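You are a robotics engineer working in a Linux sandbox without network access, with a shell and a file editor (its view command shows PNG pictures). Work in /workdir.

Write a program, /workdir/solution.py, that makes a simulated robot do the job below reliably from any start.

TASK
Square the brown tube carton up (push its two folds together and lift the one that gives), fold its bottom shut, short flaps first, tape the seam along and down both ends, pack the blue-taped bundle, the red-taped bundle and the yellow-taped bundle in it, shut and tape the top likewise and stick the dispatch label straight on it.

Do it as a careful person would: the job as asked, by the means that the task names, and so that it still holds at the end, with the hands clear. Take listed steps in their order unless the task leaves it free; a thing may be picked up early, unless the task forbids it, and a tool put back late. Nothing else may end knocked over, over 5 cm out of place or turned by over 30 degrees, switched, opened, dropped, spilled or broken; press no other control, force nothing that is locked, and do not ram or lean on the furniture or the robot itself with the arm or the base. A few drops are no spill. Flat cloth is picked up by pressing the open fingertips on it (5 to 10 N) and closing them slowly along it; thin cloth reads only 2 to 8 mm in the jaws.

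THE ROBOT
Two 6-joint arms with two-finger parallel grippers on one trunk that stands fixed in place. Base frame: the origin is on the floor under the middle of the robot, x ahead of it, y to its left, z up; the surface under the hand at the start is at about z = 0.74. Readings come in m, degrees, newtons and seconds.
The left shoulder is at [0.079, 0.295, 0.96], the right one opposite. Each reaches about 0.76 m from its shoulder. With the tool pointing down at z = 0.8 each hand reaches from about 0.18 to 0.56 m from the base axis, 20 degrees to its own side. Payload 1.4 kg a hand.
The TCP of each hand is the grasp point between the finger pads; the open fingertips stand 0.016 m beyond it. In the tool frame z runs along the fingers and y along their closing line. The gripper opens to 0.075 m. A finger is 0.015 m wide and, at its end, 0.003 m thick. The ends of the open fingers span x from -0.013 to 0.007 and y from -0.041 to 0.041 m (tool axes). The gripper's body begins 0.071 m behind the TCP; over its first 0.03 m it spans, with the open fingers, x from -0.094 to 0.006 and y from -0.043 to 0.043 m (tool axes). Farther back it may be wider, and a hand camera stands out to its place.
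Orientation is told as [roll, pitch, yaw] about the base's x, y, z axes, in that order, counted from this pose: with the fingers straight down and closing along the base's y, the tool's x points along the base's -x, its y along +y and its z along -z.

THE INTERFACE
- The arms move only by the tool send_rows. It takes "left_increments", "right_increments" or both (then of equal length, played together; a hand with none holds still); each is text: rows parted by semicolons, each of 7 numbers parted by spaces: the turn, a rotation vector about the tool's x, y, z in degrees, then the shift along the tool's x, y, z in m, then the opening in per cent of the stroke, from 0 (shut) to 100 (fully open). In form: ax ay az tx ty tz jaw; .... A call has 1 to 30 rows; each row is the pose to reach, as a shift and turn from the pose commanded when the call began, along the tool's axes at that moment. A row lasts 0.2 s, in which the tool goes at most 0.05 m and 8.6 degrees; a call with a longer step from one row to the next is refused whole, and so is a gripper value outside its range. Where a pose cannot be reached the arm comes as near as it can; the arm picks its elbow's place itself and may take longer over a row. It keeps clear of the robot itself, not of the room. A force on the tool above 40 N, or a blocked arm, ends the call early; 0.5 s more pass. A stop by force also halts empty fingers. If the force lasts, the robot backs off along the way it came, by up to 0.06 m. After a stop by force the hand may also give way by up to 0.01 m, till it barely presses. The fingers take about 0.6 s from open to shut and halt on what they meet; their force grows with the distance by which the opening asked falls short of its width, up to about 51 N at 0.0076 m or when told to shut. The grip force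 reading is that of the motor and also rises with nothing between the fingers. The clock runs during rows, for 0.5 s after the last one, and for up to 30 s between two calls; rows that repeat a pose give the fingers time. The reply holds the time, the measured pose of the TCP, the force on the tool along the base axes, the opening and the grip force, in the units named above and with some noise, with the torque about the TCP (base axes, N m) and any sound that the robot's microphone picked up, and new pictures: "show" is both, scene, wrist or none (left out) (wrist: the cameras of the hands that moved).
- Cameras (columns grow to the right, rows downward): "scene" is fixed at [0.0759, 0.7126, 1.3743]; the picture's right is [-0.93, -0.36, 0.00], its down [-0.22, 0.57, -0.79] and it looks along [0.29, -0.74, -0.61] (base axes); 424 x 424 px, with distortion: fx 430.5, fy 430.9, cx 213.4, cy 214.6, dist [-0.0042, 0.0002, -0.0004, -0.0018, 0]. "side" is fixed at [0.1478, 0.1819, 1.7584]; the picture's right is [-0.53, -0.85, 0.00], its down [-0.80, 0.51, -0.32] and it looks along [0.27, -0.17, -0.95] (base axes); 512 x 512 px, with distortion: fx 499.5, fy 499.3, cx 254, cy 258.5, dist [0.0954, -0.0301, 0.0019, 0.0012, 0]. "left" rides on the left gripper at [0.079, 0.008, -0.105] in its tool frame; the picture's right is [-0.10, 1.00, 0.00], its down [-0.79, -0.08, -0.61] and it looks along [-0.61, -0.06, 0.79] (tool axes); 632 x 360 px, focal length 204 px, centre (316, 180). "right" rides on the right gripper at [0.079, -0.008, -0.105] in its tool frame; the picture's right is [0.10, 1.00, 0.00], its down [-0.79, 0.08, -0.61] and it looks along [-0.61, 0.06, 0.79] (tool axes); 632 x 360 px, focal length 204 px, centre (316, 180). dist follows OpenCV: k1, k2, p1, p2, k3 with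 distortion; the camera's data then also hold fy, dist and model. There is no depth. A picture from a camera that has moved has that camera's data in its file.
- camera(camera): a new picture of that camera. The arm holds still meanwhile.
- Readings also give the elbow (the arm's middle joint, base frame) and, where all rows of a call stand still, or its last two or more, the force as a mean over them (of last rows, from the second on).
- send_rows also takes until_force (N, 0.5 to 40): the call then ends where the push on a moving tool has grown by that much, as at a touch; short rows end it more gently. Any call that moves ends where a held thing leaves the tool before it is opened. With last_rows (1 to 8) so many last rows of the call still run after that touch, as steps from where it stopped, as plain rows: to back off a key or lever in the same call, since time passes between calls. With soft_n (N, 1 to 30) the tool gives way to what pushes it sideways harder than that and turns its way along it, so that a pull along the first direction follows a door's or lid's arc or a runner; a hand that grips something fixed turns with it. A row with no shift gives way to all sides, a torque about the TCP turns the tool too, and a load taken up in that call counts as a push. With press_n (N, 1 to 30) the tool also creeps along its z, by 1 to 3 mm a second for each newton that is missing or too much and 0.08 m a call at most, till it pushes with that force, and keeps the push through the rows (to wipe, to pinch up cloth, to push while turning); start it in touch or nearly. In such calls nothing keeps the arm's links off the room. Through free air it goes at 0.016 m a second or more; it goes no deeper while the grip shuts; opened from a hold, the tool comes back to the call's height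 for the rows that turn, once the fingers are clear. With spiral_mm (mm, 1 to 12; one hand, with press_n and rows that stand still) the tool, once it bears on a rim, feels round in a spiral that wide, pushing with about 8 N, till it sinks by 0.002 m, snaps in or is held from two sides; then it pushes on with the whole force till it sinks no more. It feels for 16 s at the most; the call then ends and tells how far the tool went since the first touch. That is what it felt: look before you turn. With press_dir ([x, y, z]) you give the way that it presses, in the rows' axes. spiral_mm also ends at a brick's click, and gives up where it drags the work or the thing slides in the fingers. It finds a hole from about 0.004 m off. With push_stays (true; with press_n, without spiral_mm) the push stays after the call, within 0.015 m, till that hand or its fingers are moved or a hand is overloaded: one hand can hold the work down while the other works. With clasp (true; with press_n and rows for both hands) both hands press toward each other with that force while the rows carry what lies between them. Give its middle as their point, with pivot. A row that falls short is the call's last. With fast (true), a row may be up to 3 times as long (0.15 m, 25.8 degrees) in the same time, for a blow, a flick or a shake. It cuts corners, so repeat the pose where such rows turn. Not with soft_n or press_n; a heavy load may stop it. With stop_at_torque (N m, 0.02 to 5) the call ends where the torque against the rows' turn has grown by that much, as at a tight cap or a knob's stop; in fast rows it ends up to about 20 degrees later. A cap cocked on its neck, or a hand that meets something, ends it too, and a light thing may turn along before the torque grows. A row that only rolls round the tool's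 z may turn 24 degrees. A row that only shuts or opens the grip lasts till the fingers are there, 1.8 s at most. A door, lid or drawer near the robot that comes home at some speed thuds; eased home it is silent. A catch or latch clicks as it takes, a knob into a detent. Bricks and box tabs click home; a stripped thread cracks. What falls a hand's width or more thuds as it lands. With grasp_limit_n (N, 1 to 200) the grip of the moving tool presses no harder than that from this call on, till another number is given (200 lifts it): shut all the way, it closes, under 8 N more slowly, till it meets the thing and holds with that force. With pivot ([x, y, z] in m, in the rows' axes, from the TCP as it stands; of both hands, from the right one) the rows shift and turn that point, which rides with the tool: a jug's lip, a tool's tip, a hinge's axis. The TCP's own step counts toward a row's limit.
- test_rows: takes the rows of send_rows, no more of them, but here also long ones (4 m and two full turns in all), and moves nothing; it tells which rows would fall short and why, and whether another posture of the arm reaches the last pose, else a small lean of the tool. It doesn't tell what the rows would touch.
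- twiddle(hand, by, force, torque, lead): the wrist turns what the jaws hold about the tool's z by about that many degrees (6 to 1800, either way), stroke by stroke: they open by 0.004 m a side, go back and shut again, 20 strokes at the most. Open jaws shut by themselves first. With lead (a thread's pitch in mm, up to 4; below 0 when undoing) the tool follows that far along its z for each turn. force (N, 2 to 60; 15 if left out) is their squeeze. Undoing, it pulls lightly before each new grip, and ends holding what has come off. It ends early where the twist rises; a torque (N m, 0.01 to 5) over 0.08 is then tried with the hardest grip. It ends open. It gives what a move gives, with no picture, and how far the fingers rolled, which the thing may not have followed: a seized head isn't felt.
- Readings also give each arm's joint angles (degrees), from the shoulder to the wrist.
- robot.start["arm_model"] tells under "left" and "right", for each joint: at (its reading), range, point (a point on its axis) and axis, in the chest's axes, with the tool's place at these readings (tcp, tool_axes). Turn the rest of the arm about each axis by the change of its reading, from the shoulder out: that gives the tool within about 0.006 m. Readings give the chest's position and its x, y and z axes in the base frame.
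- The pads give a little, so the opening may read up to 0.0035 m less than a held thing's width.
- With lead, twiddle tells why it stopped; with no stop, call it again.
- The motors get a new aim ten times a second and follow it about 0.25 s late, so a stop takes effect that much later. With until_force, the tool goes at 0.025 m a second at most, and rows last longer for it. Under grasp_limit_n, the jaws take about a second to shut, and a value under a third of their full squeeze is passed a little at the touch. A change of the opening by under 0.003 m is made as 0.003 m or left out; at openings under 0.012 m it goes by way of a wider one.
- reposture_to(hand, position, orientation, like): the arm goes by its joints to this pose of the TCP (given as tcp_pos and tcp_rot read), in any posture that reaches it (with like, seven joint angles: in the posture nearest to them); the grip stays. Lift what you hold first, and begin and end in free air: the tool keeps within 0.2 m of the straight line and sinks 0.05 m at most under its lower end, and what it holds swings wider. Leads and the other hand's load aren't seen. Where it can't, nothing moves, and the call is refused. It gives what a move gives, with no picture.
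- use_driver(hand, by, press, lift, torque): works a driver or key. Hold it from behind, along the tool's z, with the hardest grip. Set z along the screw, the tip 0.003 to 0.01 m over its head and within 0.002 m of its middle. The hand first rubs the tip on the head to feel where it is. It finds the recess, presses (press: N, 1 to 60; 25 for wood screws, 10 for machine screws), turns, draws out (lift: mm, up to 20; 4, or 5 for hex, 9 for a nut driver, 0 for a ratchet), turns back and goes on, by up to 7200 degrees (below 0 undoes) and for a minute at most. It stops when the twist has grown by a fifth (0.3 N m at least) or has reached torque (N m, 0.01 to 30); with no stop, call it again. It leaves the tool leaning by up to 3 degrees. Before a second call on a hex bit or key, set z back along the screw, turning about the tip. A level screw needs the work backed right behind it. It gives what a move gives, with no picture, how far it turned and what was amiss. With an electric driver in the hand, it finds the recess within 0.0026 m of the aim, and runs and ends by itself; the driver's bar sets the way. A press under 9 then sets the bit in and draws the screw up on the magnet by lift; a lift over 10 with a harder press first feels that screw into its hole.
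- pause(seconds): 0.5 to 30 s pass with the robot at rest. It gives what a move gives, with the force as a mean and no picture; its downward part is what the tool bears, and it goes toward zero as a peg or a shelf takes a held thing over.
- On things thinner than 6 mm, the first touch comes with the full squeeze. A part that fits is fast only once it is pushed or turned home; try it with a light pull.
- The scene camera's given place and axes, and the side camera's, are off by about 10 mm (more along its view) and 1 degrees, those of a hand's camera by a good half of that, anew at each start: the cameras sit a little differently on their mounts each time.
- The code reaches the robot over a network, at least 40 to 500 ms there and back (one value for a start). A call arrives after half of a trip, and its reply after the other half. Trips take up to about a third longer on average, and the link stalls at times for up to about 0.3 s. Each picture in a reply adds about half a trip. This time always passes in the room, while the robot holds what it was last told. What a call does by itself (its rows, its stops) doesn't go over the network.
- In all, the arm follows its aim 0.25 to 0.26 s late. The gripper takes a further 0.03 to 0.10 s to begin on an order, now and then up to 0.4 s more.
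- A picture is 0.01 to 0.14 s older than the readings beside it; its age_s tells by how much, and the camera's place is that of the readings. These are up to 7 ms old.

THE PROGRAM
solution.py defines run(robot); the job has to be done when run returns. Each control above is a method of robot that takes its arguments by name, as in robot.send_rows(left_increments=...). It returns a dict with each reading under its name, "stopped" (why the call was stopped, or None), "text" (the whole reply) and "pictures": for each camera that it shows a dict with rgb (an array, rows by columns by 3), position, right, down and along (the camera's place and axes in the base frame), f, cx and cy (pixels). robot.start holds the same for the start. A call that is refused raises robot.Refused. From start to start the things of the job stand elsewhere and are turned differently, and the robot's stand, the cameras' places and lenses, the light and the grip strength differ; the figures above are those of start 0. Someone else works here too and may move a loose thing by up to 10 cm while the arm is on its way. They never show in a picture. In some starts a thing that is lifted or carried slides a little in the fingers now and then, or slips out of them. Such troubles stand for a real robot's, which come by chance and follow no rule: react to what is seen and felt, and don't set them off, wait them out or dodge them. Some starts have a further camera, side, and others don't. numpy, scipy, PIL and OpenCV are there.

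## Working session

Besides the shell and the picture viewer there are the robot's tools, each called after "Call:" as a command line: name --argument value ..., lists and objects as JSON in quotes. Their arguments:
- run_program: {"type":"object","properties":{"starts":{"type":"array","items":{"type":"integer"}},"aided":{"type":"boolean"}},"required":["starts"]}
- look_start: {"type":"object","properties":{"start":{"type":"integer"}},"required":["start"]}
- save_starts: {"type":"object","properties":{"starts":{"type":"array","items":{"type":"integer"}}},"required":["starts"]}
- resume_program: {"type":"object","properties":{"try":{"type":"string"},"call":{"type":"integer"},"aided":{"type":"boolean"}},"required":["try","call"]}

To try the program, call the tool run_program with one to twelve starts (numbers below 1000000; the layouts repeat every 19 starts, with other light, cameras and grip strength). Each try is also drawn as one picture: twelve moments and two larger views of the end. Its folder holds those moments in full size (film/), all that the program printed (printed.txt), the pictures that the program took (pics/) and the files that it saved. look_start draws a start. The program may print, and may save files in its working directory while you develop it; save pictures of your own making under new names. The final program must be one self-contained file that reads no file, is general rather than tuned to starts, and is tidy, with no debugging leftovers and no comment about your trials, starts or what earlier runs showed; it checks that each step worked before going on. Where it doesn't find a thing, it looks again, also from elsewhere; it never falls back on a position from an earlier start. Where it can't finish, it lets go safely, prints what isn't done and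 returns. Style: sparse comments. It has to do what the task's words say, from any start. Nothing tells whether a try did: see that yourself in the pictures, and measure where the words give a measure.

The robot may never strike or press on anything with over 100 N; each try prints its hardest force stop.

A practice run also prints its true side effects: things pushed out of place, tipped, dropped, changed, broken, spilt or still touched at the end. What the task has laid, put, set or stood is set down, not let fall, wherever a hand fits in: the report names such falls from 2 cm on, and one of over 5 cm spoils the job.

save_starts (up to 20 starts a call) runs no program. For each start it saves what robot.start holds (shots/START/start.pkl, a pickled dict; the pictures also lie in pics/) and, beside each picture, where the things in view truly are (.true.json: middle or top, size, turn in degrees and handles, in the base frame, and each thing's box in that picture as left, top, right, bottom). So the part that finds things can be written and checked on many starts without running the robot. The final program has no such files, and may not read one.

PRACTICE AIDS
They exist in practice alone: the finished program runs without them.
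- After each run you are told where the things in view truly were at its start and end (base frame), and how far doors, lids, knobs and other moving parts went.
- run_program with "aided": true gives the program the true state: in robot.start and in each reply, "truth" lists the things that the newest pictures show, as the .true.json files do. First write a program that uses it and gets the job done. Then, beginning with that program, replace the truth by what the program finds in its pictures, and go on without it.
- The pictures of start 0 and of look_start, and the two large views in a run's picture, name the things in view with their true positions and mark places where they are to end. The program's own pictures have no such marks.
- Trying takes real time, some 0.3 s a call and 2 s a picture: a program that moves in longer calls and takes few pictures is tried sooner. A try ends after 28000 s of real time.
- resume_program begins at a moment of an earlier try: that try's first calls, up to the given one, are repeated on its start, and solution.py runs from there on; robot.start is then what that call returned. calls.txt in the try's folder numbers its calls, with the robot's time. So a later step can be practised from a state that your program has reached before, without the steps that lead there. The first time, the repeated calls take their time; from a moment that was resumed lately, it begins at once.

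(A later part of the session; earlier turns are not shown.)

```bash
cd /workdir; cat src/70_opening.py
```

```text
# ---------------------------------------------------------------- clearing the table

WORK_PLACE = vec(0.38, -0.08, TABLE)


class Clearing(Planner):
    @plan(facing=EITHER, lean=(-10, 0, 55, 12))
    def taking(self, at, bundle, carton, c):
        grip = with_point(TIP, vec(0, 0, 0.011), aim(90 * (1 - sign(c.facing)), c.lean))
        path = (at @ grip).moved(z=column(0.07, 0))
        ease = self.ease(self.stance("left", path, bundle.jaw), without=[bundle.name], avoid=carton.boxes())
        return SimpleNamespace(ease=ease + 6, grip=grip, ready={"left": (path.listed()[0], bundle.jaw)})

    def parking(self, at, bundle, grip):
        """How well a place suits a bundle: for the hand, among the other things, and for being away from the work."""
        box, upright = bundle.boxes(at)[0], with_point(TIP, vec(0, 0, 0.011), aim(90 * (1 - sign(grip.R[1, 1]))))
        hands = [self.ease(self.stance("left", (at @ g).moved(z=column(0.07, 0)), bundle.jaw), without=[bundle.name]) for g in (grip, upright)]
        points = box.points((7, 2, 1))
        remote = np.minimum(norm(points - WORK_PLACE) - 0.53, FLAT.boxes(self.carton.at)[0].distance(points) - 0.16).min(-1)
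        return 2 * least(*hands), 2 * least(self.room(box, [bundle.name]) - 30, self.support(box) - 15), 400 * np.minimum(remote, 0)

    def parking_place(self, bundle, grip):
        """A better place for a bundle, or None."""
        c = search(lambda c: self.parking(spot(c.x, c.y, c.yaw), bundle, grip), 12, 2,
                   x=(0.2, 0.42, 0.6, 2), y=(0.1, 0.7, 0.75, 2), yaw=(-180, 0, 180, 0))
        goal = spot(c.x, c.y, c.yaw)
        (hand, _, remote), (*fits, better) = self.parking(self.at[bundle.name], bundle, grip), self.parking(goal, bundle, grip)
        return goal if min(fits) > 0 and (better > remote + 10 or hand < 20) else None

    def park(self, bundle):
        motion = self.best(self.taking, self.at[bundle.name], bundle, self.carton)
        goal = self.parking_place(bundle, motion.grip)
        if goal:
            self.lift(bundle, self.taking, bundle, self.carton, facing=motion.c.facing)
            self.lay(bundle, goal)

    def clear_table(self):
        self.place(Lying(self.at["carton"], 2))
        waiting = sorted(BUNDLES, key=lambda bundle: norm(self.at[bundle.name].p - self.carton.at.p))

        def park_next():
            self.park(waiting[-1])
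            waiting.pop()

        self.persist(lambda: not waiting, park_next, 8)


# ---------------------------------------------------------------- squaring the carton up

FOLD, HINGE, FLAP_EDGE, FORK = vec(-0.123, 0, 0.002), vec(0.12, 0, 0.003), 0.1305, 60


def toward(at, x=0.0, y=0.0, z=0.0):
    return act(at.R, vec(x, y, z))


def on_wall(at, angle, radius, out=0.0, along=0.0):
    """A place on the rising wall of the lying carton."""
    return at @ (HINGE + vec(radius * cos(angle) + out * sin(angle), along, radius * sin(angle) - out * cos(angle)))


def pinch(flap, along, radius, facing, lean):
    return with_point(TIP, flap @ vec(0, along, radius), flap.R @ aim(90 * facing, lean))


class Opening(Clearing):
    cracked, pin_height, right_error, packed = False, 0.0055, 0.0, ()

    @plan(left_along=(-0.04, 0, 0.04, 1), left_yaw=(-150, -45, 60, 1), left_lean=(0, 15, 45),
          right_along=(-0.04, 0, 0.04, 1), right_yaw=(-60, 45, 150, 1), right_lean=(0, 15, 45))
    def sliding(self, carton, goal, c):
        lying = isinstance(carton, Lying)
        places = ((-0.085, 0.008), (0.105, 0.011)) if lying else ((0.09, carton.height + 0.002), (-0.09, carton.height + 0.002))
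        turns = aim(c.left_yaw - carton.at.yaw, c.left_lean), aim(c.right_yaw - carton.at.yaw, c.right_lean)
        tips = {hand: carton.at.blend(goal, column(0, 0.25, 0.5, 0.75, 1)) @ with_point(TIP, vec(x, along, z), R)
                for hand, (x, z), along, R in zip(HANDS, places, (c.left_along, c.right_along), turns)}
        on_way, clear = carton.at.blend(goal, column(0.25, 0.5, 0.75, 1)), 0.04 + lying * WIDTH * sin(carton.corner)
        ease = least(self.ease(*[self.stance(hand, tips[hand].moved(z=column(clear, 0, 0, 0, 0))) for hand in HANDS]),
                     15 * lying + self.room(FLAT.boxes(on_way)[0] if lying else carton.but(at=on_way).bulk()),
                     15 + self.support(Box(goal, (-0.12, -0.07, 0), (0.12, 0.07, 0))))
        return SimpleNamespace(ease=ease, tips=tips, clear=clear, ready={hand: (tips[hand].listed()[0].moved(z=clear), 0) for hand in HANDS})

    def slide(self, goal):
        """Both hands press on the flat or shut carton and draw it along."""
        m, before = self.prepare(self.sliding, goal), self.carton
        down, pull = (9.0, 4.0) if self.packed else (4.0, 2.2 if isinstance(before, Lying) else 1.4)
        ends = {hand: m.tips[hand].listed() for hand in HANDS}
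        self.move(0.05, **{hand: [ends[hand][0].moved(z=0.005), pushing(hand, ends[hand][0], -down * UP)] for hand in HANDS})
        self.move(0.05, 15, **{hand: pushing(hand, m.tips[hand], pull * unit(ends[hand][-1].p - ends[hand][0].p) - down * UP) for hand in HANDS})
        self.move(0.06, **{hand: [ends[hand][-1], ends[hand][-1].moved(z=m.clear + 0.01)] for hand in HANDS})
        self.place(before.but(at=goal))
        self.review(HANDS, before, *self.guesses())
        self.cracked &= self.carton.corner > 6

    @plan(end=EITHER, pin_at=(-0.07, 0.005, 0.01), pin_turn=(-36, 0, 36, 3), pin_tilt=(7, 9, 10), camera=EITHER, swing=(-42, 0, 42, 7), lean=(36, 44, 54))
    def cracking(self, carton, c):
        at, end, camera = carton.at, sign(c.end), sign(c.camera)
        R = at.R @ rx(-end * c.pin_tilt) @ aim(90 * end + c.pin_turn)
        pin = with_point(vec(0.007, 0, 0.016), at @ vec(c.pin_at, end * FLAP_EDGE, 0), R)
        out = toward(at, y=end)
        finger = TIP - vec(0, camera * 0.2 * STROKE, 0)
        R = at.R @ aim(180 + c.swing, c.lean, 90 * camera)
        angles = column(1, 3, 6, 10, 15, 20, 25, 30)
        lift = with_point(finger, on_wall(at, angles, 0.148, along=end * 0.103) - 0.002 * UP, R)
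        inward = np.minimum(angles, 4)
        force = toward(at, -inward * cos(angles) - 2 * sin(angles), 0, 2 * cos(angles) - inward * sin(angles))
        beside = with_point(finger, on_wall(at, column(10, 5, 0, 0, 15, 30), column(0.18, 0.18, 0.18, 0.14, 0.14, 0.14), along=end * 0.103), R)
        risen = carton.but(corner=30)
        left = self.stance("left", Pose(pin.p + out * column(0.015, 0.015, 0.015, -0.012, -0.012, -0.012)[..., None], pin.R))
        ease = least(self.ease(left, self.stance("right", beside, 40)), self.ease(left, touch=risen.boxes()) + 8,
                     self.room(Box(at, (-0.124, -0.131, 0), (0.284, 0.131, 0.1))), 15 + self.support(Box(at, (-0.12, -0.07, 0), (0.12, 0.07, 0))))
        start = with_point(finger, at @ vec(0.295, end * 0.103, 0.001), R)
        return SimpleNamespace(ease=ease, pin=pin, out=out, lift=lift, force=force, finger=finger, start=start,
                               ready={"left": (Pose(pin.p + 0.012 * out + 0.035 * UP, pin.R), 0), "right": (start.moved(z=0.03), 40)})

    def crack(self):
        """The left fingertip pins the rim of the lower flap, which stands out a little, while the right lifts the fold."""
        m = self.prepare(self.cracking)
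        outside = Pose(m.pin.p + 0.01 * m.out, m.pin.R)
        higher = self.feel_table(left=outside, right=m.start)
        level, near = outside.moved(z=higher["left"] + self.pin_height), vec(0.004, 0.004, 0.0012)
        self.exact(near, left=level, right=m.start.moved(z=higher["right"] + 0.0035))
        for inward in (0.007, 0.013, 0.019):
            self.exact(near, left=Pose(level.p - inward * m.out, level.R))
        pinned = Pose(self.tool("left").p - 0.003 * UP, m.pin.R)
        pushed = m.out * min(0.0, (pinned.p - m.pin.p) @ m.out + 0.004)
        self.move(0.04, left=pushing("left", pinned.moved(z=-0.002), -3 * UP - 0.3 * m.out))
        rim = self.tool("left").p[2] - outside.p[2] - higher["left"]
        self.pin_height += -0.0015 if rim > 0.005 else 0.0008
        if rim > 0.005:
            self.move(0.05, left=[pinned, m.ready["left"][0]])
            raise Trouble("the fingertip has missed the flap's rim")
        self.move(0.05, left=pushing("left", pinned, -11 * UP - 0.5 * m.out))
        for inward in (0.012, 0.024):
            self.exact(near, right=m.start.moved(*pushed + toward(self.carton.at, -inward, 0, higher["right"] + 0.0025)))
        self.move(0.03, right=pushing("right", m.lift.moved(*pushed + higher["right"] * UP), m.force, m.finger))
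        self.move(0.05, left=[pinned, Pose(pinned.p + 0.015 * m.out + 0.012 * UP, pinned.R), m.ready["left"][0].moved(z=0.03)])
        at = self.carton.at.moved(*pushed)
        away = toward(at, 1)
        top = self.tool("right")
        self.move(0.05, right=[Pose(top.p + 0.03 * away - 0.035 * UP, top.R), m.start.moved(z=0.012), m.start.moved(z=0.05)])
        self.place(self.carton.but(at=at, corner=6))
        self.cracked, self.right_error = True, higher["right"]
        self.review(HANDS)

    @plan(left_tilt=(-25, 0, 25), left_camera=EITHER, right_tilt=(-25, 0, 25), right_camera=EITHER, lean=(25, 30, 35))
    def squaring(self, carton, c):
        at, camera = carton.at, sign(c.right_camera)

        def left(angle, out=0.0):
            R = at.R @ rx(c.left_tilt) @ aim(0, np.interp(angle, (50, 100), (31, 58)), 90 * sign(c.left_camera))
            return with_point(TIP, at @ (FOLD - vec(out, 0, 0)), R)

        R, finger = at.R @ rx(c.right_tilt) @ aim(180, c.lean, 90 * camera), TIP - vec(0, camera * FORK * STROKE / 200, 0)

        def right(angle, out=0.0):
            deep = np.interp(angle, (60, 110), (0.013, 0.022))
            slope = np.maximum(angle, 90 - c.lean)
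            fold = on_wall(at, angle, WIDTH, CARD / 2) + (0.002 + self.right_error) * UP
            return with_point(finger, fold + toward(at, out - deep * cos(slope), 0, -deep * sin(slope)), R)

        angles, outs = column(5, 30, 60, 90, 115), column(0.02, 0, 0, 0, 0)
        backing = self.stance("left", left(angles, outs))
        ease = least(self.ease(backing, self.stance("right", right(angles, outs), FORK)), backing.gap(TRUNK[0]) - 15,
                     self.ease(self.stance("left", left(115).along(z=-0.08))), self.ease(self.stance("right", right(135), FORK)),
                     self.room(Box(at, (-0.124, -0.131, 0), (0.28, 0.131, 0.1))), self.room(Box(at, (-0.24, -0.131, 0.05), (0.2, 0.131, 0.167))))
        angle = np.maximum(carton.corner, 5)
        return SimpleNamespace(ease=ease, left=left, right=right, finger=finger,
                               ready={"left": (left(angle, 0.018).moved(z=0.03), 0), "right": (right(angle, 0.025).moved(z=0.03), FORK)})

    def square(self):
        """The hands push the two folds together while the right one, forked over its fold, rises; bent well past square, the tube stays so."""
        m = self.prepare(self.squaring)
        at, first = self.carton.at, max(self.carton.corner, 5)
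        self.exact(0.002, left=m.left(first, 0.006).moved(z=0.006), right=m.right(first, 0.018))
        self.move(0.05, left=pushing("left", m.left(first, 0.006), -6 * UP))
        at = at.along(-0.006)
        m = self.squaring(self.carton.but(at=at), m.c)
        angles = column(first, first, *np.arange(first, 90, 5), 90, 95, 100, 105, 110, 115, 118)
        push = np.interp(angles, (15, 30, 45, 60, 80, 90, 118), (12, 9.5, 7.5, 5, 3, 2.5, 1))
        push[:2] *= column(0.25, 0.65)
        right = m.right(angles)
        line = unit(at @ FOLD - right @ m.finger) * push[..., None] + UP * np.interp(angles, (80, 100, 118), (0.5, 0, -3))[..., None]
        backing = -line * vec(0.8, 0.8, 0) - UP * np.interp(angles, (30, 80), (6, 2))[..., None]
        lefts, rights = pushing("left", m.left(angles), backing).listed(), pushing("right", right, line, m.finger).listed()
        half, self.cracked = max(3, int((angles < 48).sum())), False
        try:
            self.move(0.04, left=lefts[:half], right=rights[:half])
            between = (self.tool("right") @ m.finger - self.tool("left") @ TIP) - (right.listed()[half - 1] @ m.finger - at @ FOLD)
            if between @ toward(at, 1) > 0.025:
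                raise Trouble("the tube has stayed flat")
            self.move(0.04, left=lefts[half:], right=rights[half:])
        except Trouble:
            self.settle(*HANDS)
            reached = angles[norm(right.p - self.tool("right").p).argmin()]
            self.move(0.05, right=[m.right(np.linspace(reached, first, 6), 0.008), m.right(first, 0.04), m.right(first, 0.04).moved(z=0.03)])
            raise
        self.move(0.04, right=pushing("right", m.right(118), -4 * UP))
        self.move(0.1, left=m.left(115).along(z=-0.08))
        self.place(self.carton.but(at=at, corner=122))
        self.rest("left")
        angles, down = column(122, 126, 130, 135, 135, 135, 125, 115, 105, 95), column(4, 4, 4, 4, 5, 5, 2.5, 2, 1.5, 0)
        self.move(0.05, right=[pushing("right", m.right(angles), toward(at, 0, 0, -down)), m.right(95, 0.03).moved(z=0.05)])
        self.place(self.carton.but(corner=88))
        self.review(HANDS, *self.guesses())

    def open_up(self):
        x, y, yaw = *self.carton.at.p[:2], self.carton.at.yaw
        begun = self.carton.corner > 15 or self.cracked

        def uses(carton):
            return [(self.squaring, carton)] + ([] if begun else [(self.cracking, carton), (self.grasping, carton.but(corner=88), "right")])

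        if self.well_placed(uses, -6 if begun else 12, self.sliding, self.slide, x=(0.25, x, 0.6), y=(-0.25, y, 0.35), yaw=(yaw - 50, yaw, yaw + 50)):
            self.square() if begun else self.crack()

    def square_up(self):
        self.persist(lambda: self.carton.corner > 68, self.open_up, 10)

    # ------------------------------------------------------------ standing it up

    def upper_pinch(self, carton, bend, c):
        return pinch(carton.flap(1, -bend), c.along, FLAP - 0.035, sign(c.facing), c.lean)

    @plan(facing=EITHER, lean=(-20, 25, 70, 2), along=(-0.06, 0, 0.06, 2), bend=(5, 15, 25), slant=(-1.5, 0, 1.5, 2))
    def grasping(self, carton, hand, c):
        first = self.upper_pinch(carton, c.bend, c)

        def astride(out):
            return with_point(TIP, carton.flap(1, 2) @ vec(0, c.along + c.slant * out, FLAP - 0.035 + out), first.R)

        arm = self.stance(hand, astride(column(0.05, 0)), 60)
        ease = least(self.ease(arm, touch=[carton.leaf(1, 2)]), 8 + self.ease(arm, avoid=[carton.leaf(k) for k in (0, 2, 3)]))
        return SimpleNamespace(ease=ease, first=first, astride=astride)

    @plan(**grasping.ranges, last=(70, 85, 90))
    def standing(self, carton, hand, goal, c):
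        goal = goal.turned(rz(180.0 * (np.abs(wrap(goal.yaw - carton.at.yaw - 30)) > 90)))
        grasp = self.grasping(carton, hand, c)
        grip, half = carton.frame.inv() @ self.upper_pinch(carton, 0, c), CARD + WIDTH / 2 * sin(carton.corner)
        foot, end = (carton.frame @ Pose((0, -half, -carton.height), rx(-90))), goal.along(y=-half)

        def tilted(foot, tilt):
            return foot @ Pose(R=rx(90 - tilt)) @ Pose((0, half, carton.height))

        share = column(*np.linspace(0, 1, 7))
        frames = tilted(foot.blend(end, share).moved(z=0.03), c.bend + share * (c.last - 5 - c.bend))
        tilts = c.last - 10 + column(0, 0.5, 1) * (100 - c.last)
        hinge = carton.frame.inv() @ carton.flap(1, 0)
        landing = tilted(end, tilts) @ hinge.turned(ry(-(tilts - np.minimum(tilts, c.last)))) @ (hinge.inv() @ grip)
        final = tilted(end, 90) @ hinge.turned(ry(c.last - 90)) @ (hinge.inv() @ grip)
        bulk = Box(frames, (-0.13, -half, -carton.height), (0.13, half, FLAP))
        ease = least(grasp.ease, self.ease(self.stance(hand, frames @ grip)), self.ease(self.stance(hand, landing)), self.room(bulk),
                     25 + self.support(Carton(goal).bulk()), self.ease(self.stance(hand, final.along(z=-0.05), 50)))
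        return SimpleNamespace(ease=ease, grasp=grasp, carry=frames @ grip, landing=landing, final=final, ready={hand: (grasp.astride(0.05), 60)})

    def stand(self, hand, goal):
        """Pinches the upper flap, swings the carton upright just clear of the table, and sets it down."""
        m = self.prepare(self.standing, hand, goal)
        lying = self.carton
        self.move(0.05, **{hand: [m.grasp.astride(0.05), m.grasp.astride(0)]})
        self.move(0.05, jaw={hand: 0}, **{hand: [m.grasp.first] * 3})
        if not 0.001 < self.width(hand) < 0.006:
            self.grip(hand, 60)
            raise Trouble("the flap is not in the fingers")
        upright = Carton(goal, min(lying.corner, 90), OPEN, lying.sealed)
        try:
            self.move(0.08, 25, **{hand: pushing(hand, m.carry, UP)})
            self.move(0.05, **{hand: m.landing})
            self.grip(hand, 50)
            self.move(0.06, **{hand: m.final.along(z=-0.05)})
        except Trouble:
            self.withdraw()
        self.place(upright)
        self.review([hand], lying)
```

```bash
cd /workdir; cat src/65_planning.py; cat src/95_run.py
```

```text
# ---------------------------------------------------------------- planning

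EITHER = (-1, 0, 1, 0)


def plan(**ranges):
    """Marks a method that works a motion out, and rates its ease, for values within these ranges."""
    def mark(method):
        method.ranges = ranges
        return method
    return mark


def sign(value):
    return np.where(value < 0, -1.0, 1.0)


class Planner(Eyes):
    def __init__(self, robot):
        super().__init__(robot)
        self.grips, self.homes, self.moves, self.confirmed, self.located = {}, {}, 0, None, None

    def best(self, method, *given, **ranges):
        return self.suited(method, *given, search(lambda c: [method(*given, c).ease], effort=2, **{**method.ranges, **ranges}))

    def suited(self, method, *given):
        motion = method(*given)
        motion.c, motion.ease = given[-1], np.min(motion.ease)
        return motion

    def best_spot(self, uses, **ranges):
        """The spot that suits all its uses, each a planning method with its arguments. Gives the spot and its ease.

        Each spot tries several variants of each use; those that did well at good spots are bred on."""
        rng, stock, variants = np.random.default_rng(3), {}, 8

        def rated(spots):
            for k, (method, *given) in enumerate(uses(spot(*np.repeat(spots, variants, 0).T))):
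                low, wished, high, _, named = spans(method.ranges)
                size = (len(spots) * variants, len(low))
                parents = rng.choice(stock.get(k, [wished]), size[0]) + rng.normal(size=size) * (high - low) * rng.choice((0, 0.04, 0.12), size)
                trials = np.where(rng.random(size) < (0.08 if stock else 0.7), rng.uniform(low, high, size), np.clip(parents, low, high))
                ease = method(*given, named(trials.T)).ease.reshape(-1, variants)
                yield np.column_stack([ease.max(1), trials.reshape(*ease.shape, -1)[np.arange(len(ease)), ease.argmax(1)]])

        def score(c):
            fittest = [np.vstack(parts) for parts in zip(*map(rated, np.array_split(vec(c.x, c.y, c.yaw), len(c.x) // 60)))]
            eases = [trials[:, 0] for trials in fittest]
            good = np.argsort(-np.minimum(eases, 15).sum(0))[:len(c.x) // 4]
            stock.update({k: trials[good, 1:] for k, trials in enumerate(fittest)})
            return eases

        c = search(score, effort=2, **ranges)
        return spot(c.x, c.y, c.yaw), c.ease

    def well_placed(self, uses, enough, moving, move, *given, **ranges):
        """Tells whether the carton's spot suits some uses; if there is a clearly better one, moves it there instead."""
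        carton = self.carton
        ease = min(self.best(*use).ease for use in uses(carton))
        if ease < max(enough - 4 * self.moves, -6):
            goal, better = self.best_spot(lambda at: [*uses(carton.but(at=at)), (moving, carton, *given, at)], **ranges)
            if better > ease + 4 and (np.array(carton.at.gap(goal)) > (0.012, 3)).any():
                self.moves += 1
                move(*given, goal)
                return False
        self.moves = 0
        return True

    def room(self, box, without=()):
        """The ease for a thing that fills this box."""
        points = box.points((7, 5, 3))
        gaps = [np.minimum(other.distance(points).min(-1), box.distance(other.points()).min(-1)) for other in self.obstacles("carton", *without)]
        return least(*[8 + 1000 * gap for gap in gaps])

    def support(self, box):
        """How far inside the edge of table and bench a box stands."""
        cells = np.round((box.points((5, 3, 1)) - PLAN[0, 0]) / CELL).astype(int)
        return least(1000 * self.footing[tuple(np.clip(cells[..., k], 0, PLAN.shape[k] - 1) for k in range(2))].min(-1))

    # ------------------------------------------------------------ keeping track of things

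    def place(self, carton):
        self.carton = carton
        self.boxes["carton"] = carton.boxes()

    def fit(self, guess, views, doubt, reaches):
        def carton(v):
            return guess.but(at=spot(*v[:3]), corner=v[3], flaps=v[4:])

        values = np.array([*guess.at.p[:2], guess.at.yaw, guess.corner, *guess.flaps])
        fit = adjust(lambda v: carton(v).shapes(), values, np.multiply((0.01, 0.01, 3, 3, 4, 4, 4, 4), doubt), views, reaches, finest=0.0016)
        fit.carton = carton(fit.values)
        return fit

    def inspect(self, hands, doubt=1, enough=0.6):
        """Corrects the carton's place and shape from where the cameras are now. Tells whether they show it about as expected."""
        fit = self.fit(self.carton, self.shoot(*hands, *self.fixed), doubt, (20, 10, 5, 3))
        if fit.share > enough:
            self.place(fit.carton)
        return fit.share > enough

    def review(self, hands, *others):
        """Sees what has become of the carton: what was expected, or else one of the others."""
        if not self.inspect(hands, 2):
            self.locate(self.carton, *others)

    def locate(self, *guesses):
        """Looks for the carton with the hands clear, wherever near its guessed places it may be."""
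        guesses = guesses or [self.carton]
        for attempt in range(3):
            views = []
            for hand in HANDS:
                target = guesses[0].frame @ vec(0, 0, -DEPTH / 2)
                if self.peer(hand, target, slope=(20, 55 - 12 * attempt, 80), distance=(0.25, 0.36, 0.6), avoid=self.wary(0.06)):
                    views += self.shoot(hand)
            views += self.shoot(*self.fixed)
            fits = [self.fit(guess, views, 3, (24, 12, 6, 3)) for guess in guesses]
            if max(fit.share for fit in fits) < 0.75:
                shifts = np.arange(-0.15, 0.16, 0.03)
                trials = [guess.but(at=guess.at.moved(x, y).turned(rz(turn)))
                          for guess in guesses for x in shifts for y in shifts for turn in (-40, -20, 0, 20, 40)]
                trials.sort(key=lambda trial: -overlap(views, *trial.shapes()[0]))
                fits += [self.fit(trial, views, 4, (30, 20, 12, 6, 3)) for trial in trials[:5]]
            fit = max(fits, key=lambda fit: fit.share * fit.matched)
            if fit.share > 0.65 - 0.04 * attempt:
                self.located = fit.carton
                return self.place(fit.carton)
        raise Trouble("the carton cannot be made out")

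    def wary(self, margin):
        points = np.vstack([box.points() for box in self.boxes["carton"]])
        return [Box(Pose(), points.min(0) - margin, points.max(0) + margin)]

    def check(self, thing, *hands):
        """Corrects a thing's place from where the cameras are now; if it has gone, finds it anew and says so."""
        at, views = self.at[thing.name], self.shoot(*hands, *self.fixed, screens=self.boxes["carton"])
        fit = adjust(lambda v: thing.shapes(spot(*v)), (*at.p[:2], at.yaw), (0.008, 0.008, 3), views, (14, 7, 4, 3))
        if fit.share > thing.share and fit.matched > 15:
            self.note(thing, fit.values)
            return at.gap(self.at[thing.name])[0] < 0.015
        if at is self.confirmed:
            return True
        self.look_for(thing)
        self.confirmed = self.at[thing.name] if at.gap(self.at[thing.name])[0] < 0.01 else None
        return False

    def look_for(self, thing):
        near, views, screens = self.at[thing.name].p, [], self.boxes["carton"]
        for hand in sorted(HANDS, key=lambda hand: norm(ROOT[hand] - near)) * 2:
            self.reach(OTHER[hand], REST[OTHER[hand]])
            if self.peer(hand, near, slope=(35, 50 if views else 70, 89), distance=(0.22, 0.33, 0.6), avoid=[LOW_DOWN]):
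                more = self.shoot(hand, *self.fixed, screens=screens)
                views += more
                for some in (more, more[:1], views):
                    place = self.spy(thing, some, near)
                    if place is not None:
                        return self.note(thing, place)
        for more in self.sweep(screens):
            views += more
            place = self.spy(thing, views)
            if place is not None:
                return self.note(thing, place)
        raise Trouble("the %s is nowhere to be seen" % thing.name)

    # ------------------------------------------------------------ getting there and away

    def rest(self, *hands):
        for hand in hands or HANDS:
            if self.aimed(hand).gap(REST[hand])[0] > 0.01:
                self.go(hand, REST[hand])

    def stand_by(self, motion):
        """Takes the hands to where a motion begins, and a hand that it does not use out of the way."""
        if motion.ease < -7:
            raise Trouble("there is no room for the arms")
        for hand in set(HANDS) - set(motion.ready):
            self.rest(hand)
        for hand, (pose, jaw) in motion.ready.items():
            jaw = self.jaw[hand] if self.load[hand][0] else jaw
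            self.grip(hand, jaw)
            if not jaw and not self.load[hand][0] and self.width(hand) > 0.0015:
                raise Trouble("the fingers have caught on something")
            if self.stance(hand, pose, jaw, self.held[hand]).apart(self.stance(OTHER[hand])) < min(motion.ease, 30) - 2:
                self.rest(OTHER[hand])
            self.go(hand, pose)

    def prepare(self, method, *given, **ranges):
        """Plans a motion at the carton, goes to its beginning, and suits it to what is seen from there."""
        motion = self.best(method, self.carton, *given, **ranges)
        self.stand_by(motion)
        expected = self.carton
        if not self.inspect(motion.ready, 1, 0.35 if expected is self.located else 0.5) or expected.at.gap(self.carton.at)[0] > 0.02:
            raise Trouble("the carton is not where it was")
        return self.suited(method, self.carton, *given, motion.c)

    def withdraw(self):
        """Lets go of the carton and draws the hands back from whatever they touch."""
        for hand in HANDS:
            self.settle(hand)
            if min(self.stance(hand).gap(box) for box in [TABLE_TOP, *self.obstacles("trunk")]) > 20:
                continue
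            if 0.001 < self.width(hand) < 0.008:
                self.grip(hand, 40)
            tool, other = self.tool(hand), self.stance(OTHER[hand])
            away = lambda c: tool.along(z=-c.back).moved(z=c.up)

            def score(c):
                arm = self.stance(hand, away(c), self.jaw[hand], self.held[hand])
                return [self.ease(arm, beside=other, avoid=[TABLE_TOP, *self.boxes.get("carton", ())])]

            try:
                self.move(0.06, **{hand: away(search(score, back=(0, 0.05, 0.09), up=(0, 0.02, 0.12)))})
            except Trouble:
                pass

    # ------------------------------------------------------------ carrying things

    def holds(self, thing):
        return self.width(thing.hand) > thing.widths[0]

    def grasp(self, thing, method, *given, **ranges):
        """Closes the fingers on a thing on the table."""
        hand = thing.hand
        for _ in range(5):
            motion = self.best(method, self.at[thing.name], *given, **ranges)
            self.stand_by(motion)
            if not self.check(thing, hand):
                continue
            self.homes.setdefault(thing.name, self.at[thing.name])
            pose = self.at[thing.name] @ motion.grip
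            self.move(0.08, **{hand: [pose.moved(z=0.04), pose.moved(z=0.01)]})
            self.exact(0.002, **{hand: pose})
            if self.tool(hand).gap(pose)[0] < thing.leeway:
                self.grip(hand, 0, thing.squeeze)
            if self.holds(thing) and self.width(hand) < thing.widths[1]:
                self.grips[thing.name] = motion.grip
                self.hold(hand, motion.grip, thing.balls, thing.weight)
                del self.boxes[thing.name]
                return motion
            self.grip(hand, thing.jaw)
            self.move(0.1, **{hand: pose.moved(z=0.06)})
            self.look_for(thing)
        raise Trouble("the %s cannot be taken hold of" % thing.name)

    def lift(self, thing, method, *given, **ranges):
        grip = self.grasp(thing, method, *given, **ranges).grip
        self.move(0.06, **{thing.hand: (self.at[thing.name] @ grip).moved(z=0.025)})
        self.check_grip(thing)

    def views_of_load(self, hand, *cameras):
        balls, self.held[hand] = self.held[hand], NOTHING
        views = self.shoot(*cameras)
        self.held[hand] = balls
        return views

    def check_grip(self, thing):
        """Sees how a carried thing has slid between the pads. A little is allowed for; after more it has to be taken anew."""
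        views, tool, meant = self.views_of_load(thing.hand, thing.hand), self.tool(thing.hand), self.grips[thing.name]
        if not self.holds(thing):
            raise Trouble("the %s has slipped out" % thing.name)
        fits = [adjust(lambda v: thing.shapes(tool @ nudge(v) @ meant.inv()), (0, 0, down, 0, tilt, 0), (0.006, 0.002, 0.005, 1.5, 4, 1), views, (24, 12, 6, 3))
                for down, tilt in ((0, 0), (0.012, 0), (0.026, 0), (0, -12), (0, 12))]
        fit = max(fits, key=lambda fit: fit.share * (1.25 if fit is fits[0] else 1))
        if fit.share > 0.4 and fit.matched > 15:
            self.grips[thing.name] = meant @ nudge(fit.values * (1, 0, 1, 0, 1, 0)).inv()
            self.hold(thing.hand, self.grips[thing.name], thing.balls, thing.weight)
            if norm(fit.values[:3]) > 0.012 or abs(fit.values[4]) > 7:
                raise Trouble("the %s has slid in the fingers" % thing.name)
        return fit

    def set_down(self, thing, pose, jaw):
        """Lowers a thing from just above its place, and lets go."""
        self.move(0.05, **{thing.hand: pose.moved(z=0.006)})
        self.hold(thing.hand)
        self.move(0.05, **{thing.hand: pose})
        self.grip(thing.hand, jaw)
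        del self.grips[thing.name]

    def lay(self, thing, goal):
        pose = goal @ self.grips[thing.name]
        if self.aimed(thing.hand).gap(pose)[0] > 0.035:
            self.go(thing.hand, pose.moved(z=0.03))
        self.set_down(thing, pose, thing.jaw)
        self.note(thing, (*goal.p[:2], goal.yaw))
        self.move(0.1, **{thing.hand: pose.moved(z=0.06)})
        self.check(thing, thing.hand)

    def free_hands(self):
        """Lays a carried thing back where it was, or finds it where it has fallen."""
        lost = {}
        for thing in (GUN, *BUNDLES):
            if thing.name in self.grips and not self.holds(thing):
                lost[thing.name] = self.tool(thing.hand) @ self.grips.pop(thing.name).inv()
                self.note(thing, (*lost[thing.name].p[:2], lost[thing.name].yaw))
                self.hold(thing.hand)
        self.withdraw()
        for thing in (GUN, *BUNDLES):
            if thing.name in self.grips:
                self.lay(thing, self.at[thing.name])
            elif thing.name in lost:
                self.look_for(thing)

    def guesses(self):
        carton = self.carton
        if isinstance(carton, Lying):
            return [carton] + [carton.but(corner=corner) for corner in (88, 45, 20, 4) if not carton.sealed]
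        return [carton] + [carton.but(flaps=flaps) for flaps in FLAP_STAGES]

    def persist(self, done, advance, patience=6):
        """Takes step after step, looking afresh after any trouble, until the result is there."""
        troubles, self.boxes["trunk"] = [], GUARDED
        while len(troubles) < patience:
            try:
                if troubles:
                    self.free_hands()
                    self.locate(*self.guesses())
                for _ in range(14):
                    if done():
                        return
                    advance()
                raise Trouble("the steps lead nowhere")
            except (Trouble, self.robot.Refused) as trouble:
                troubles.append(trouble)
        raise Trouble(troubles[-1])


# ---------------------------------------------------------------- the job

def run(robot):
    job = Labelling(robot)
    steps = [("find the things", job.survey), ("clear the work place", job.clear_table), ("square the carton up", job.square_up),
             ("stand it bottom up", job.stand_up), ("shut and tape the bottom", job.close), ("turn the carton over", job.turn_over),
             ("stand it top up", lambda: job.stand_up(job.packing)), ("pack the bundles", job.pack), ("shut and tape the top", job.close),
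             ("stick the label on", job.stick), ("put the tape gun back", job.finish)]
    for k, (_, step) in enumerate(steps):
        try:
            step()
        except (Trouble, robot.Refused) as trouble:
            print("Not done: %s. Reason: %s." % ("; ".join(name for name, _ in steps[k:]), trouble))
            return job.give_up()
```

```bash
cd /workdir; ./rg 146_start98 830 880 230 | head -90
```

```text
 830 inspect True C(0.485 0.069 159.2) c91 f[90 90 90 90] share [0.7] n 404 true(0.462 -0.010 0.792 159.0)
 830 taped True 
 830 taped True 
 830 == stick
 830 STICK t=1430
 830 plan labelling 10 [swing=-35 lean=62.7 camera=-0.819 end=0.63 along=-0.000311 pad_yaw=45.7 pad_lean=34.9] 0.4s
 830 plan labelling -47 [swing=5.03 lean=78.5 camera=-0.333 end=0.777 along=-0.0002 pad_yaw=-32.9 pad_lean=34.9] 0.4s
 830 plan labelling 10 [swing=-35 lean=62.7 camera=-0.819 end=0.63 along=-0.000311 pad_yaw=45.7 pad_lean=34.9] 0.4s
 830 TAKE_LABEL left namespace(ease=np.fl t=1430
 832 L[275 399 985.4] f[-0.4 0.2 1.6] r1 w26.1 
 836 check label True (0.750 0.212 44.7) true(0.759 0.217 0.815 -45.0)
 838 L[717 178 812.4] f[3.5 -0.4 -2.] r4 w26.1 
 839 L[718 178 814.0] f[-0.7 0. 0.5] r0 w26.1 
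 <840 stopped in row 1 (left hand): the force on the tool passed its limit at 40 N (the readings are from after the stop); the commanded
 840 L[723 171 830.9] f[0. 0. 0.] r1 w0.0 lab(790 214 815 -35)
 840 TROUBLE in take_label: a move was cut short (stopped in row 1 (left hand): the forc
 840 FREE_HANDS t=1445
 842 L[675 163 890.2] f[-2. 0.5 0.6] r4 w0.0 
 849 locate None C(0.483 0.063 159.2) c90 f[90 93 90 91] share [0.88, 0.59, 0.59, 0.63, 0.66, 0.76, 0.87] n 642 true(0.462 -0.010 0.792 159.0)
 849 plan labelling 12 [swing=-35 lean=60.8 camera=-1 end=0.662 along=-0.000199 pad_yaw=89.7 pad_lean=35.1] 0.4s
 849 plan labelling -46 [swing=4.54 lean=78.3 camera=-1 end=1 along=0.000432 pad_yaw=-65.7 pad_lean=34.9] 0.4s
 849 plan labelling 12 [swing=-35 lean=60.8 camera=-1 end=0.662 along=-0.000199 pad_yaw=89.7 pad_lean=35.1] 0.4s
 849 TAKE_LABEL left namespace(ease=np.fl t=1454
 851 L[394 150 976.1] f[-0.9 1.8 2.2] r1 w26.1 
 861 check label False (0.782 0.211 54.8) true(0.790 0.214 0.815 -35.0)
 861 plan labelling 2 [swing=-35 lean=68 camera=-0.572 end=0.927 along=0.000197 pad_yaw=70.7 pad_lean=34.9] 0.4s
 861 plan labelling -88 [swing=-7.02 lean=78.8 camera=-0.682 end=0.612 along=0.000238 pad_yaw=37.6 pad_lean=35.5] 0.4s
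 861 plan labelling 2 [swing=-35 lean=68 camera=-0.572 end=0.927 along=0.000197 pad_yaw=70.7 pad_lean=34.9] 0.4s
 861 spot (0.449 0.092 138.9) 21 5.5s
 861 SLIDE (0.449 0.092 138.9) t=1471
 861 plan sliding 39 [left_along=-0.0039 left_yaw=-49.3 left_lean=16.6 right_along=0.0378 right_yaw=38 right_lean=31.7] 0.5s
 862 L[627 195 929.4] f[-0.7 -0.3 0.6] r1 w0.0 
 864 R[273 -400 985.4] f[0.5 -0.3 -2.2] r1 w0.0 
 869 inspect True C(0.482 0.062 159.1) c90 f[90 93 90 92] share [0.82] n 600 true(0.462 -0.010 0.792 159.0)
 870 L[395 101 844.9] f[0.5 -0.2 -10.] r9 w0.0 R[550 -6 846.0] f[1. 0.4 -10.6] r10 w0.0 
 871 L[375 155 845.4] f[-0.4 4.2 -7.4] r11 w0.0 R[493 10 846.3] f[-4.6 -0.1 -7.5] r8 w0.0 car(410 28 792 144)
 872 L[383 154 896.9] f[0. 0.4 1.3] r5 w0.0 R[493 2 896.2] f[-0.3 -0.3 1.1] r4 w0.0 
 876 inspect True C(0.450 0.091 143.3) c90 f[90 93 91 93] share [0.87] n 579 true(0.410 0.028 0.792 144.0)
 876 plan labelling 20 [swing=-34.6 lean=65 camera=-0.14 end=0.209 along=0.000492 pad_yaw=105 pad_lean=35.2] 0.4s
 876 plan labelling -88 [swing=-32.5 lean=78.7 camera=0.804 end=-0.618 along=0.000833 pad_yaw=113 pad_lean=35.3] 0.4s
 876 plan labelling 20 [swing=-34.6 lean=65 camera=-0.14 end=0.209 along=0.000492 pad_yaw=105 pad_lean=35.2] 0.4s
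 876 TAKE_LABEL left namespace(ease=np.fl t=1498
 878 L[384 155 897.9] f[0.1 0.2 0.7] r2 w26.1 
```

```bash
cd /workdir; cat src/50_things.py
```

```text
# ---------------------------------------------------------------- the things

CARD = 0.0036
LENGTH, WIDTH, DEPTH = 0.24, 0.16, 0.101
HALF = ((LENGTH + CARD) / 2, (WIDTH + CARD) / 2)
SPAN = (WIDTH / 2, LENGTH / 2) * 2
FLAP, SLOT = 0.08, 0.004

# The carton's x points to the robot's left or toward the robot, so the flaps are the left, near, right and far one.
SIDES = ("left", "near", "right", "far")
OPEN, CREASED, TRAPPED, FOLDED, SHUT = (0, 0, 0, 0), (50, 0, 50, 0), (85, 0, 85, 35), (85, 42, 85, 42), (90, 90, 90, 90)
FLAP_STAGES = (OPEN, (0, 0, 50, 0), CREASED, TRAPPED, FOLDED, SHUT)


class Carton:
    """Stands at a spot, its lower end open or sealed. The frame is in the middle of the upper mouth, x along the seam.

    Sides count round from +x, so 0 and 2 are the short ones."""

    def __init__(self, at, corner=90.0, flaps=OPEN, sealed=False):
        self.at, self.corner, self.flaps, self.sealed = at, corner, tuple(flaps), sealed
        self.height = DEPTH + 0.001 + (CARD if sealed else FLAP)
        self.frame = self.mouth()

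    def mouth(self):
        return self.at.along(z=self.height)

    def but(self, **changes):
        return type(self)(**{"at": self.at, "corner": self.corner, "flaps": self.flaps, "sealed": self.sealed, **changes})

    def reversed(self):
        return self.but(at=self.at.turned(rz(180)), flaps=self.flaps[2:] + self.flaps[:2])

    def wall(self, k):
        """The middle of a wall's upper edge: x outward, y along the edge."""
        slant = vec(cos(self.corner), sin(self.corner), 0)
        middle, facing = (vec(LENGTH / 2, 0, 0), self.corner - 90) if k % 2 == 0 else (WIDTH / 2 * slant, 90)
        return self.frame @ (Pose(R=rz(180 * (k // 2))) @ Pose(middle, rz(facing)).along(CARD / 2))

    def flap(self, k, angle):
        """A flap's axes: x out of its outer face, z from its hinge to its edge."""
        return self.wall(k).along(z=-CARD * (k % 2 == 0)).turned(ry(-np.asarray(angle)))

    def shapes(self):
        solids = []
        for k, half in enumerate(SPAN):
            lower = self.wall(k).along(z=-DEPTH + CARD * (k % 2 == 0)).turned(rx(180) @ ry(-90 * self.sealed))
            solids.append(slab(self.wall(k), (-CARD / 2, -half, -DEPTH), (CARD / 2, half, 0)))
            solids += [slab(pose, (-CARD / 2, SLOT - half, 0), (CARD / 2, half - SLOT, FLAP)) for pose in (self.flap(k, self.flaps[k]), lower)]
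        return [("card", solids)]

    def walls(self):
        return [Box(self.wall(k), (-CARD / 2, -half, -self.height), (CARD / 2, half, 0)) for k, half in enumerate(SPAN)]

    def leaf(self, k, angle=None):
        flap = self.flap(k, self.flaps[k] if angle is None else angle)
        return Box(flap, (-CARD / 2, SLOT - SPAN[k], 0), (CARD / 2, SPAN[k] - SLOT, FLAP))

    def boxes(self):
        return self.walls() + [self.leaf(k) for k in range(4)]

    def bulk(self, above=0.0):
        return Box(self.frame, (-HALF[0] - CARD / 2, -HALF[1] - CARD / 2, -self.height), (HALF[0] + CARD / 2, HALF[1] + CARD / 2, above))


class Lying(Carton):
    """On a long wall, with the spot under the middle of it: x toward the fold that rises, y away from the mouth."""

    def mouth(self):
        return self.at @ Pose(vec(WIDTH / 2 * cos(self.corner), -DEPTH / 2, CARD + WIDTH / 2 * sin(self.corner)), rx(90))


def row(colour, z, xs, ys, weight=1.0):
    return [(colour, x, y, z, weight) for x in np.atleast_1d(xs) for y in np.atleast_1d(ys)]


def ring(colour, z, x, y, radius, count):
    return [(colour, x + radius * cos(a), y + radius * sin(a), z, 1.0) for a in np.arange(count) * 360 / count]


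FLAT = SimpleNamespace(
    name="carton", yaws=np.arange(-165, -14, 3), least=0.45,
    probes=row("card", 0.008, np.linspace(-0.105, 0.265, 7), (-0.112, 0, 0.112)) + row("card", 0.008, (-0.105, 0.265), (-0.055, 0.055))
    + row("card", 0.008, np.linspace(-0.1, 0.26, 6), (-0.15, 0.15), -1) + row("card", 0.008, (-0.14, 0.3), (-0.1, -0.03, 0.03, 0.1), -1),
    shapes=lambda at: Lying(at, 2).shapes(),
    boxes=lambda at: [Box(at, (-0.124, -0.131, 0), (0.284, 0.131, 0.013))])

BAND, BUNDLE_HALF = 0.062, vec(0.11, 0.019, 0.0175)


def bundle(colour):
    return SimpleNamespace(
        name=colour + " bundle", colour=colour, in_shade="navy" if colour == "blue" else colour, yaws=np.arange(-90, 90, 5), least=0.45, share=0.25,
        hand="left", jaw=80, squeeze=40, leeway=0.006, widths=(0.029, 0.047), weight=4.0,
        balls=np.array([(x, 0, BUNDLE_HALF[2], 0.02) for x in np.linspace(-0.095, 0.095, 7)]),
        probes=row(colour, 0.025, (-BAND - 0.005, -BAND + 0.005, BAND - 0.005, BAND + 0.005), (-0.006, 0.006))
        + row(colour, 0.025, (-0.1, -0.02, 0.02, 0.1), 0, -1),
        shapes=lambda at: [(colour, [drum(at @ Pose((x, 0, 0.017), ry(90)), 0.019, -0.012, 0.012, 12) for x in (-BAND, BAND)])],
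        boxes=lambda at: [Box(at.along(z=BUNDLE_HALF[2]), -BUNDLE_HALF, BUNDLE_HALF)])


BUNDLES = [bundle(colour) for colour in ("blue", "red", "yellow")]

# The tape gun lies on its side, its nose toward +x.
ROLL, ROLLER, GUN_MIDDLE = vec(0.034, 0.01, 0), vec(0.142, -0.05, 0), 0.029
GUN = SimpleNamespace(
    name="tape gun", yaws=np.arange(-180, 180, 5), least=0.34, share=0.42,
    hand="right", jaw=70, squeeze=200, leeway=0.009, widths=(0.017, 0.026), weight=4.9,
    balls=np.array([(x, -0.017, GUN_MIDDLE, 0.02) for x in (-0.138, -0.105)] + [(0.1, -0.025, GUN_MIDDLE, 0.031), (0.14, -0.043, GUN_MIDDLE, 0.028)]
                   + [(0.028 + 0.03 * cos(a), 0.007 + 0.03 * sin(a), GUN_MIDDLE, 0.03) for a in range(0, 360, 72)]),
    probes=ring("orange", 0.053, *ROLL[:2], 0.045, 8) + ring("navy", 0.053, *ROLL[:2], 0.024, 4)
    + row("navy", 0.035, np.linspace(-0.14, -0.05, 6), -0.017) + row("navy", 0.035, (-0.12, -0.07), (-0.055, 0.02), -1),
    shapes=lambda at: [("orange", [drum(at.along(*ROLL), 0.053, 0.004, 0.052)]),
                       ("navy", [drum(at.along(*ROLL), 0.036, 0.051, 0.052)]),
                       ("navy", [slab(at, (-0.1535, -0.027, 0.014), (-0.028, -0.007, 0.044))])],
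    boxes=lambda at: [Box(at, (-0.155, -0.03, 0), (-0.03, -0.004, 0.048)), Box(at, (-0.035, -0.055, 0), (0.09, 0.064, 0.058)),
                      Box(at, (0.09, -0.063, 0), (0.157, -0.01, 0.056))])

# The label lies on its feeder and overhangs it toward -x.
LABEL_HALF, LABEL_HEIGHT = (0.057, 0.038), 0.0752
LABEL = SimpleNamespace(
    name="label", yaws=np.arange(-60, 91, 5), least=0.35, share=0.55,
    probes=row("white", LABEL_HEIGHT, (-0.048, -0.015, 0.015, 0.048), (-0.03, 0.03))
    + row("white", LABEL_HEIGHT, (-0.04, 0, 0.04), (-0.05, 0.05), -1) + row("white", LABEL_HEIGHT, (-0.07, 0.07), (-0.02, 0.02), -1),
    shapes=lambda at: [("white", [slab(at, (-LABEL_HALF[0], -LABEL_HALF[1], LABEL_HEIGHT), (*LABEL_HALF, LABEL_HEIGHT + 0.0001))])],
    boxes=lambda at: [Box(at, (-0.036, -0.06, 0), (0.086, 0.06, 0.076)), Box(at, (-0.057, -0.038, 0.072), (0, 0.038, 0.078))])

# The leaflet leans back toward +x from the middle of its foot.
LEANING = 27.0


def leaflet(colour):
    return SimpleNamespace(
        name="leaflet", yaws=np.arange(-30, 76, 3), least=0.3,
        probes=[probe for z in (0.02, 0.12, 0.24) for x in [z * sin(LEANING) / cos(LEANING)] for probe in
                row(colour, z, x, np.linspace(-0.195, 0.195, 7)) + row(colour, z, x, (-0.235, 0.235), -1)]
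        + row(colour, 0.02, -0.035, np.linspace(-0.195, 0.195, 7), -1),
        shapes=lambda at: [(colour, [slab(at.turned(ry(LEANING)), (0, -0.21, 0), (0.0001, 0.21, 0.297))])],
        boxes=lambda at: [Box(at.turned(ry(LEANING)), (0, -0.21, -0.05), (0.25, 0.21, 0.297))])


LEAFLET, SHADED_LEAFLET = leaflet("white"), leaflet("dull white")
```

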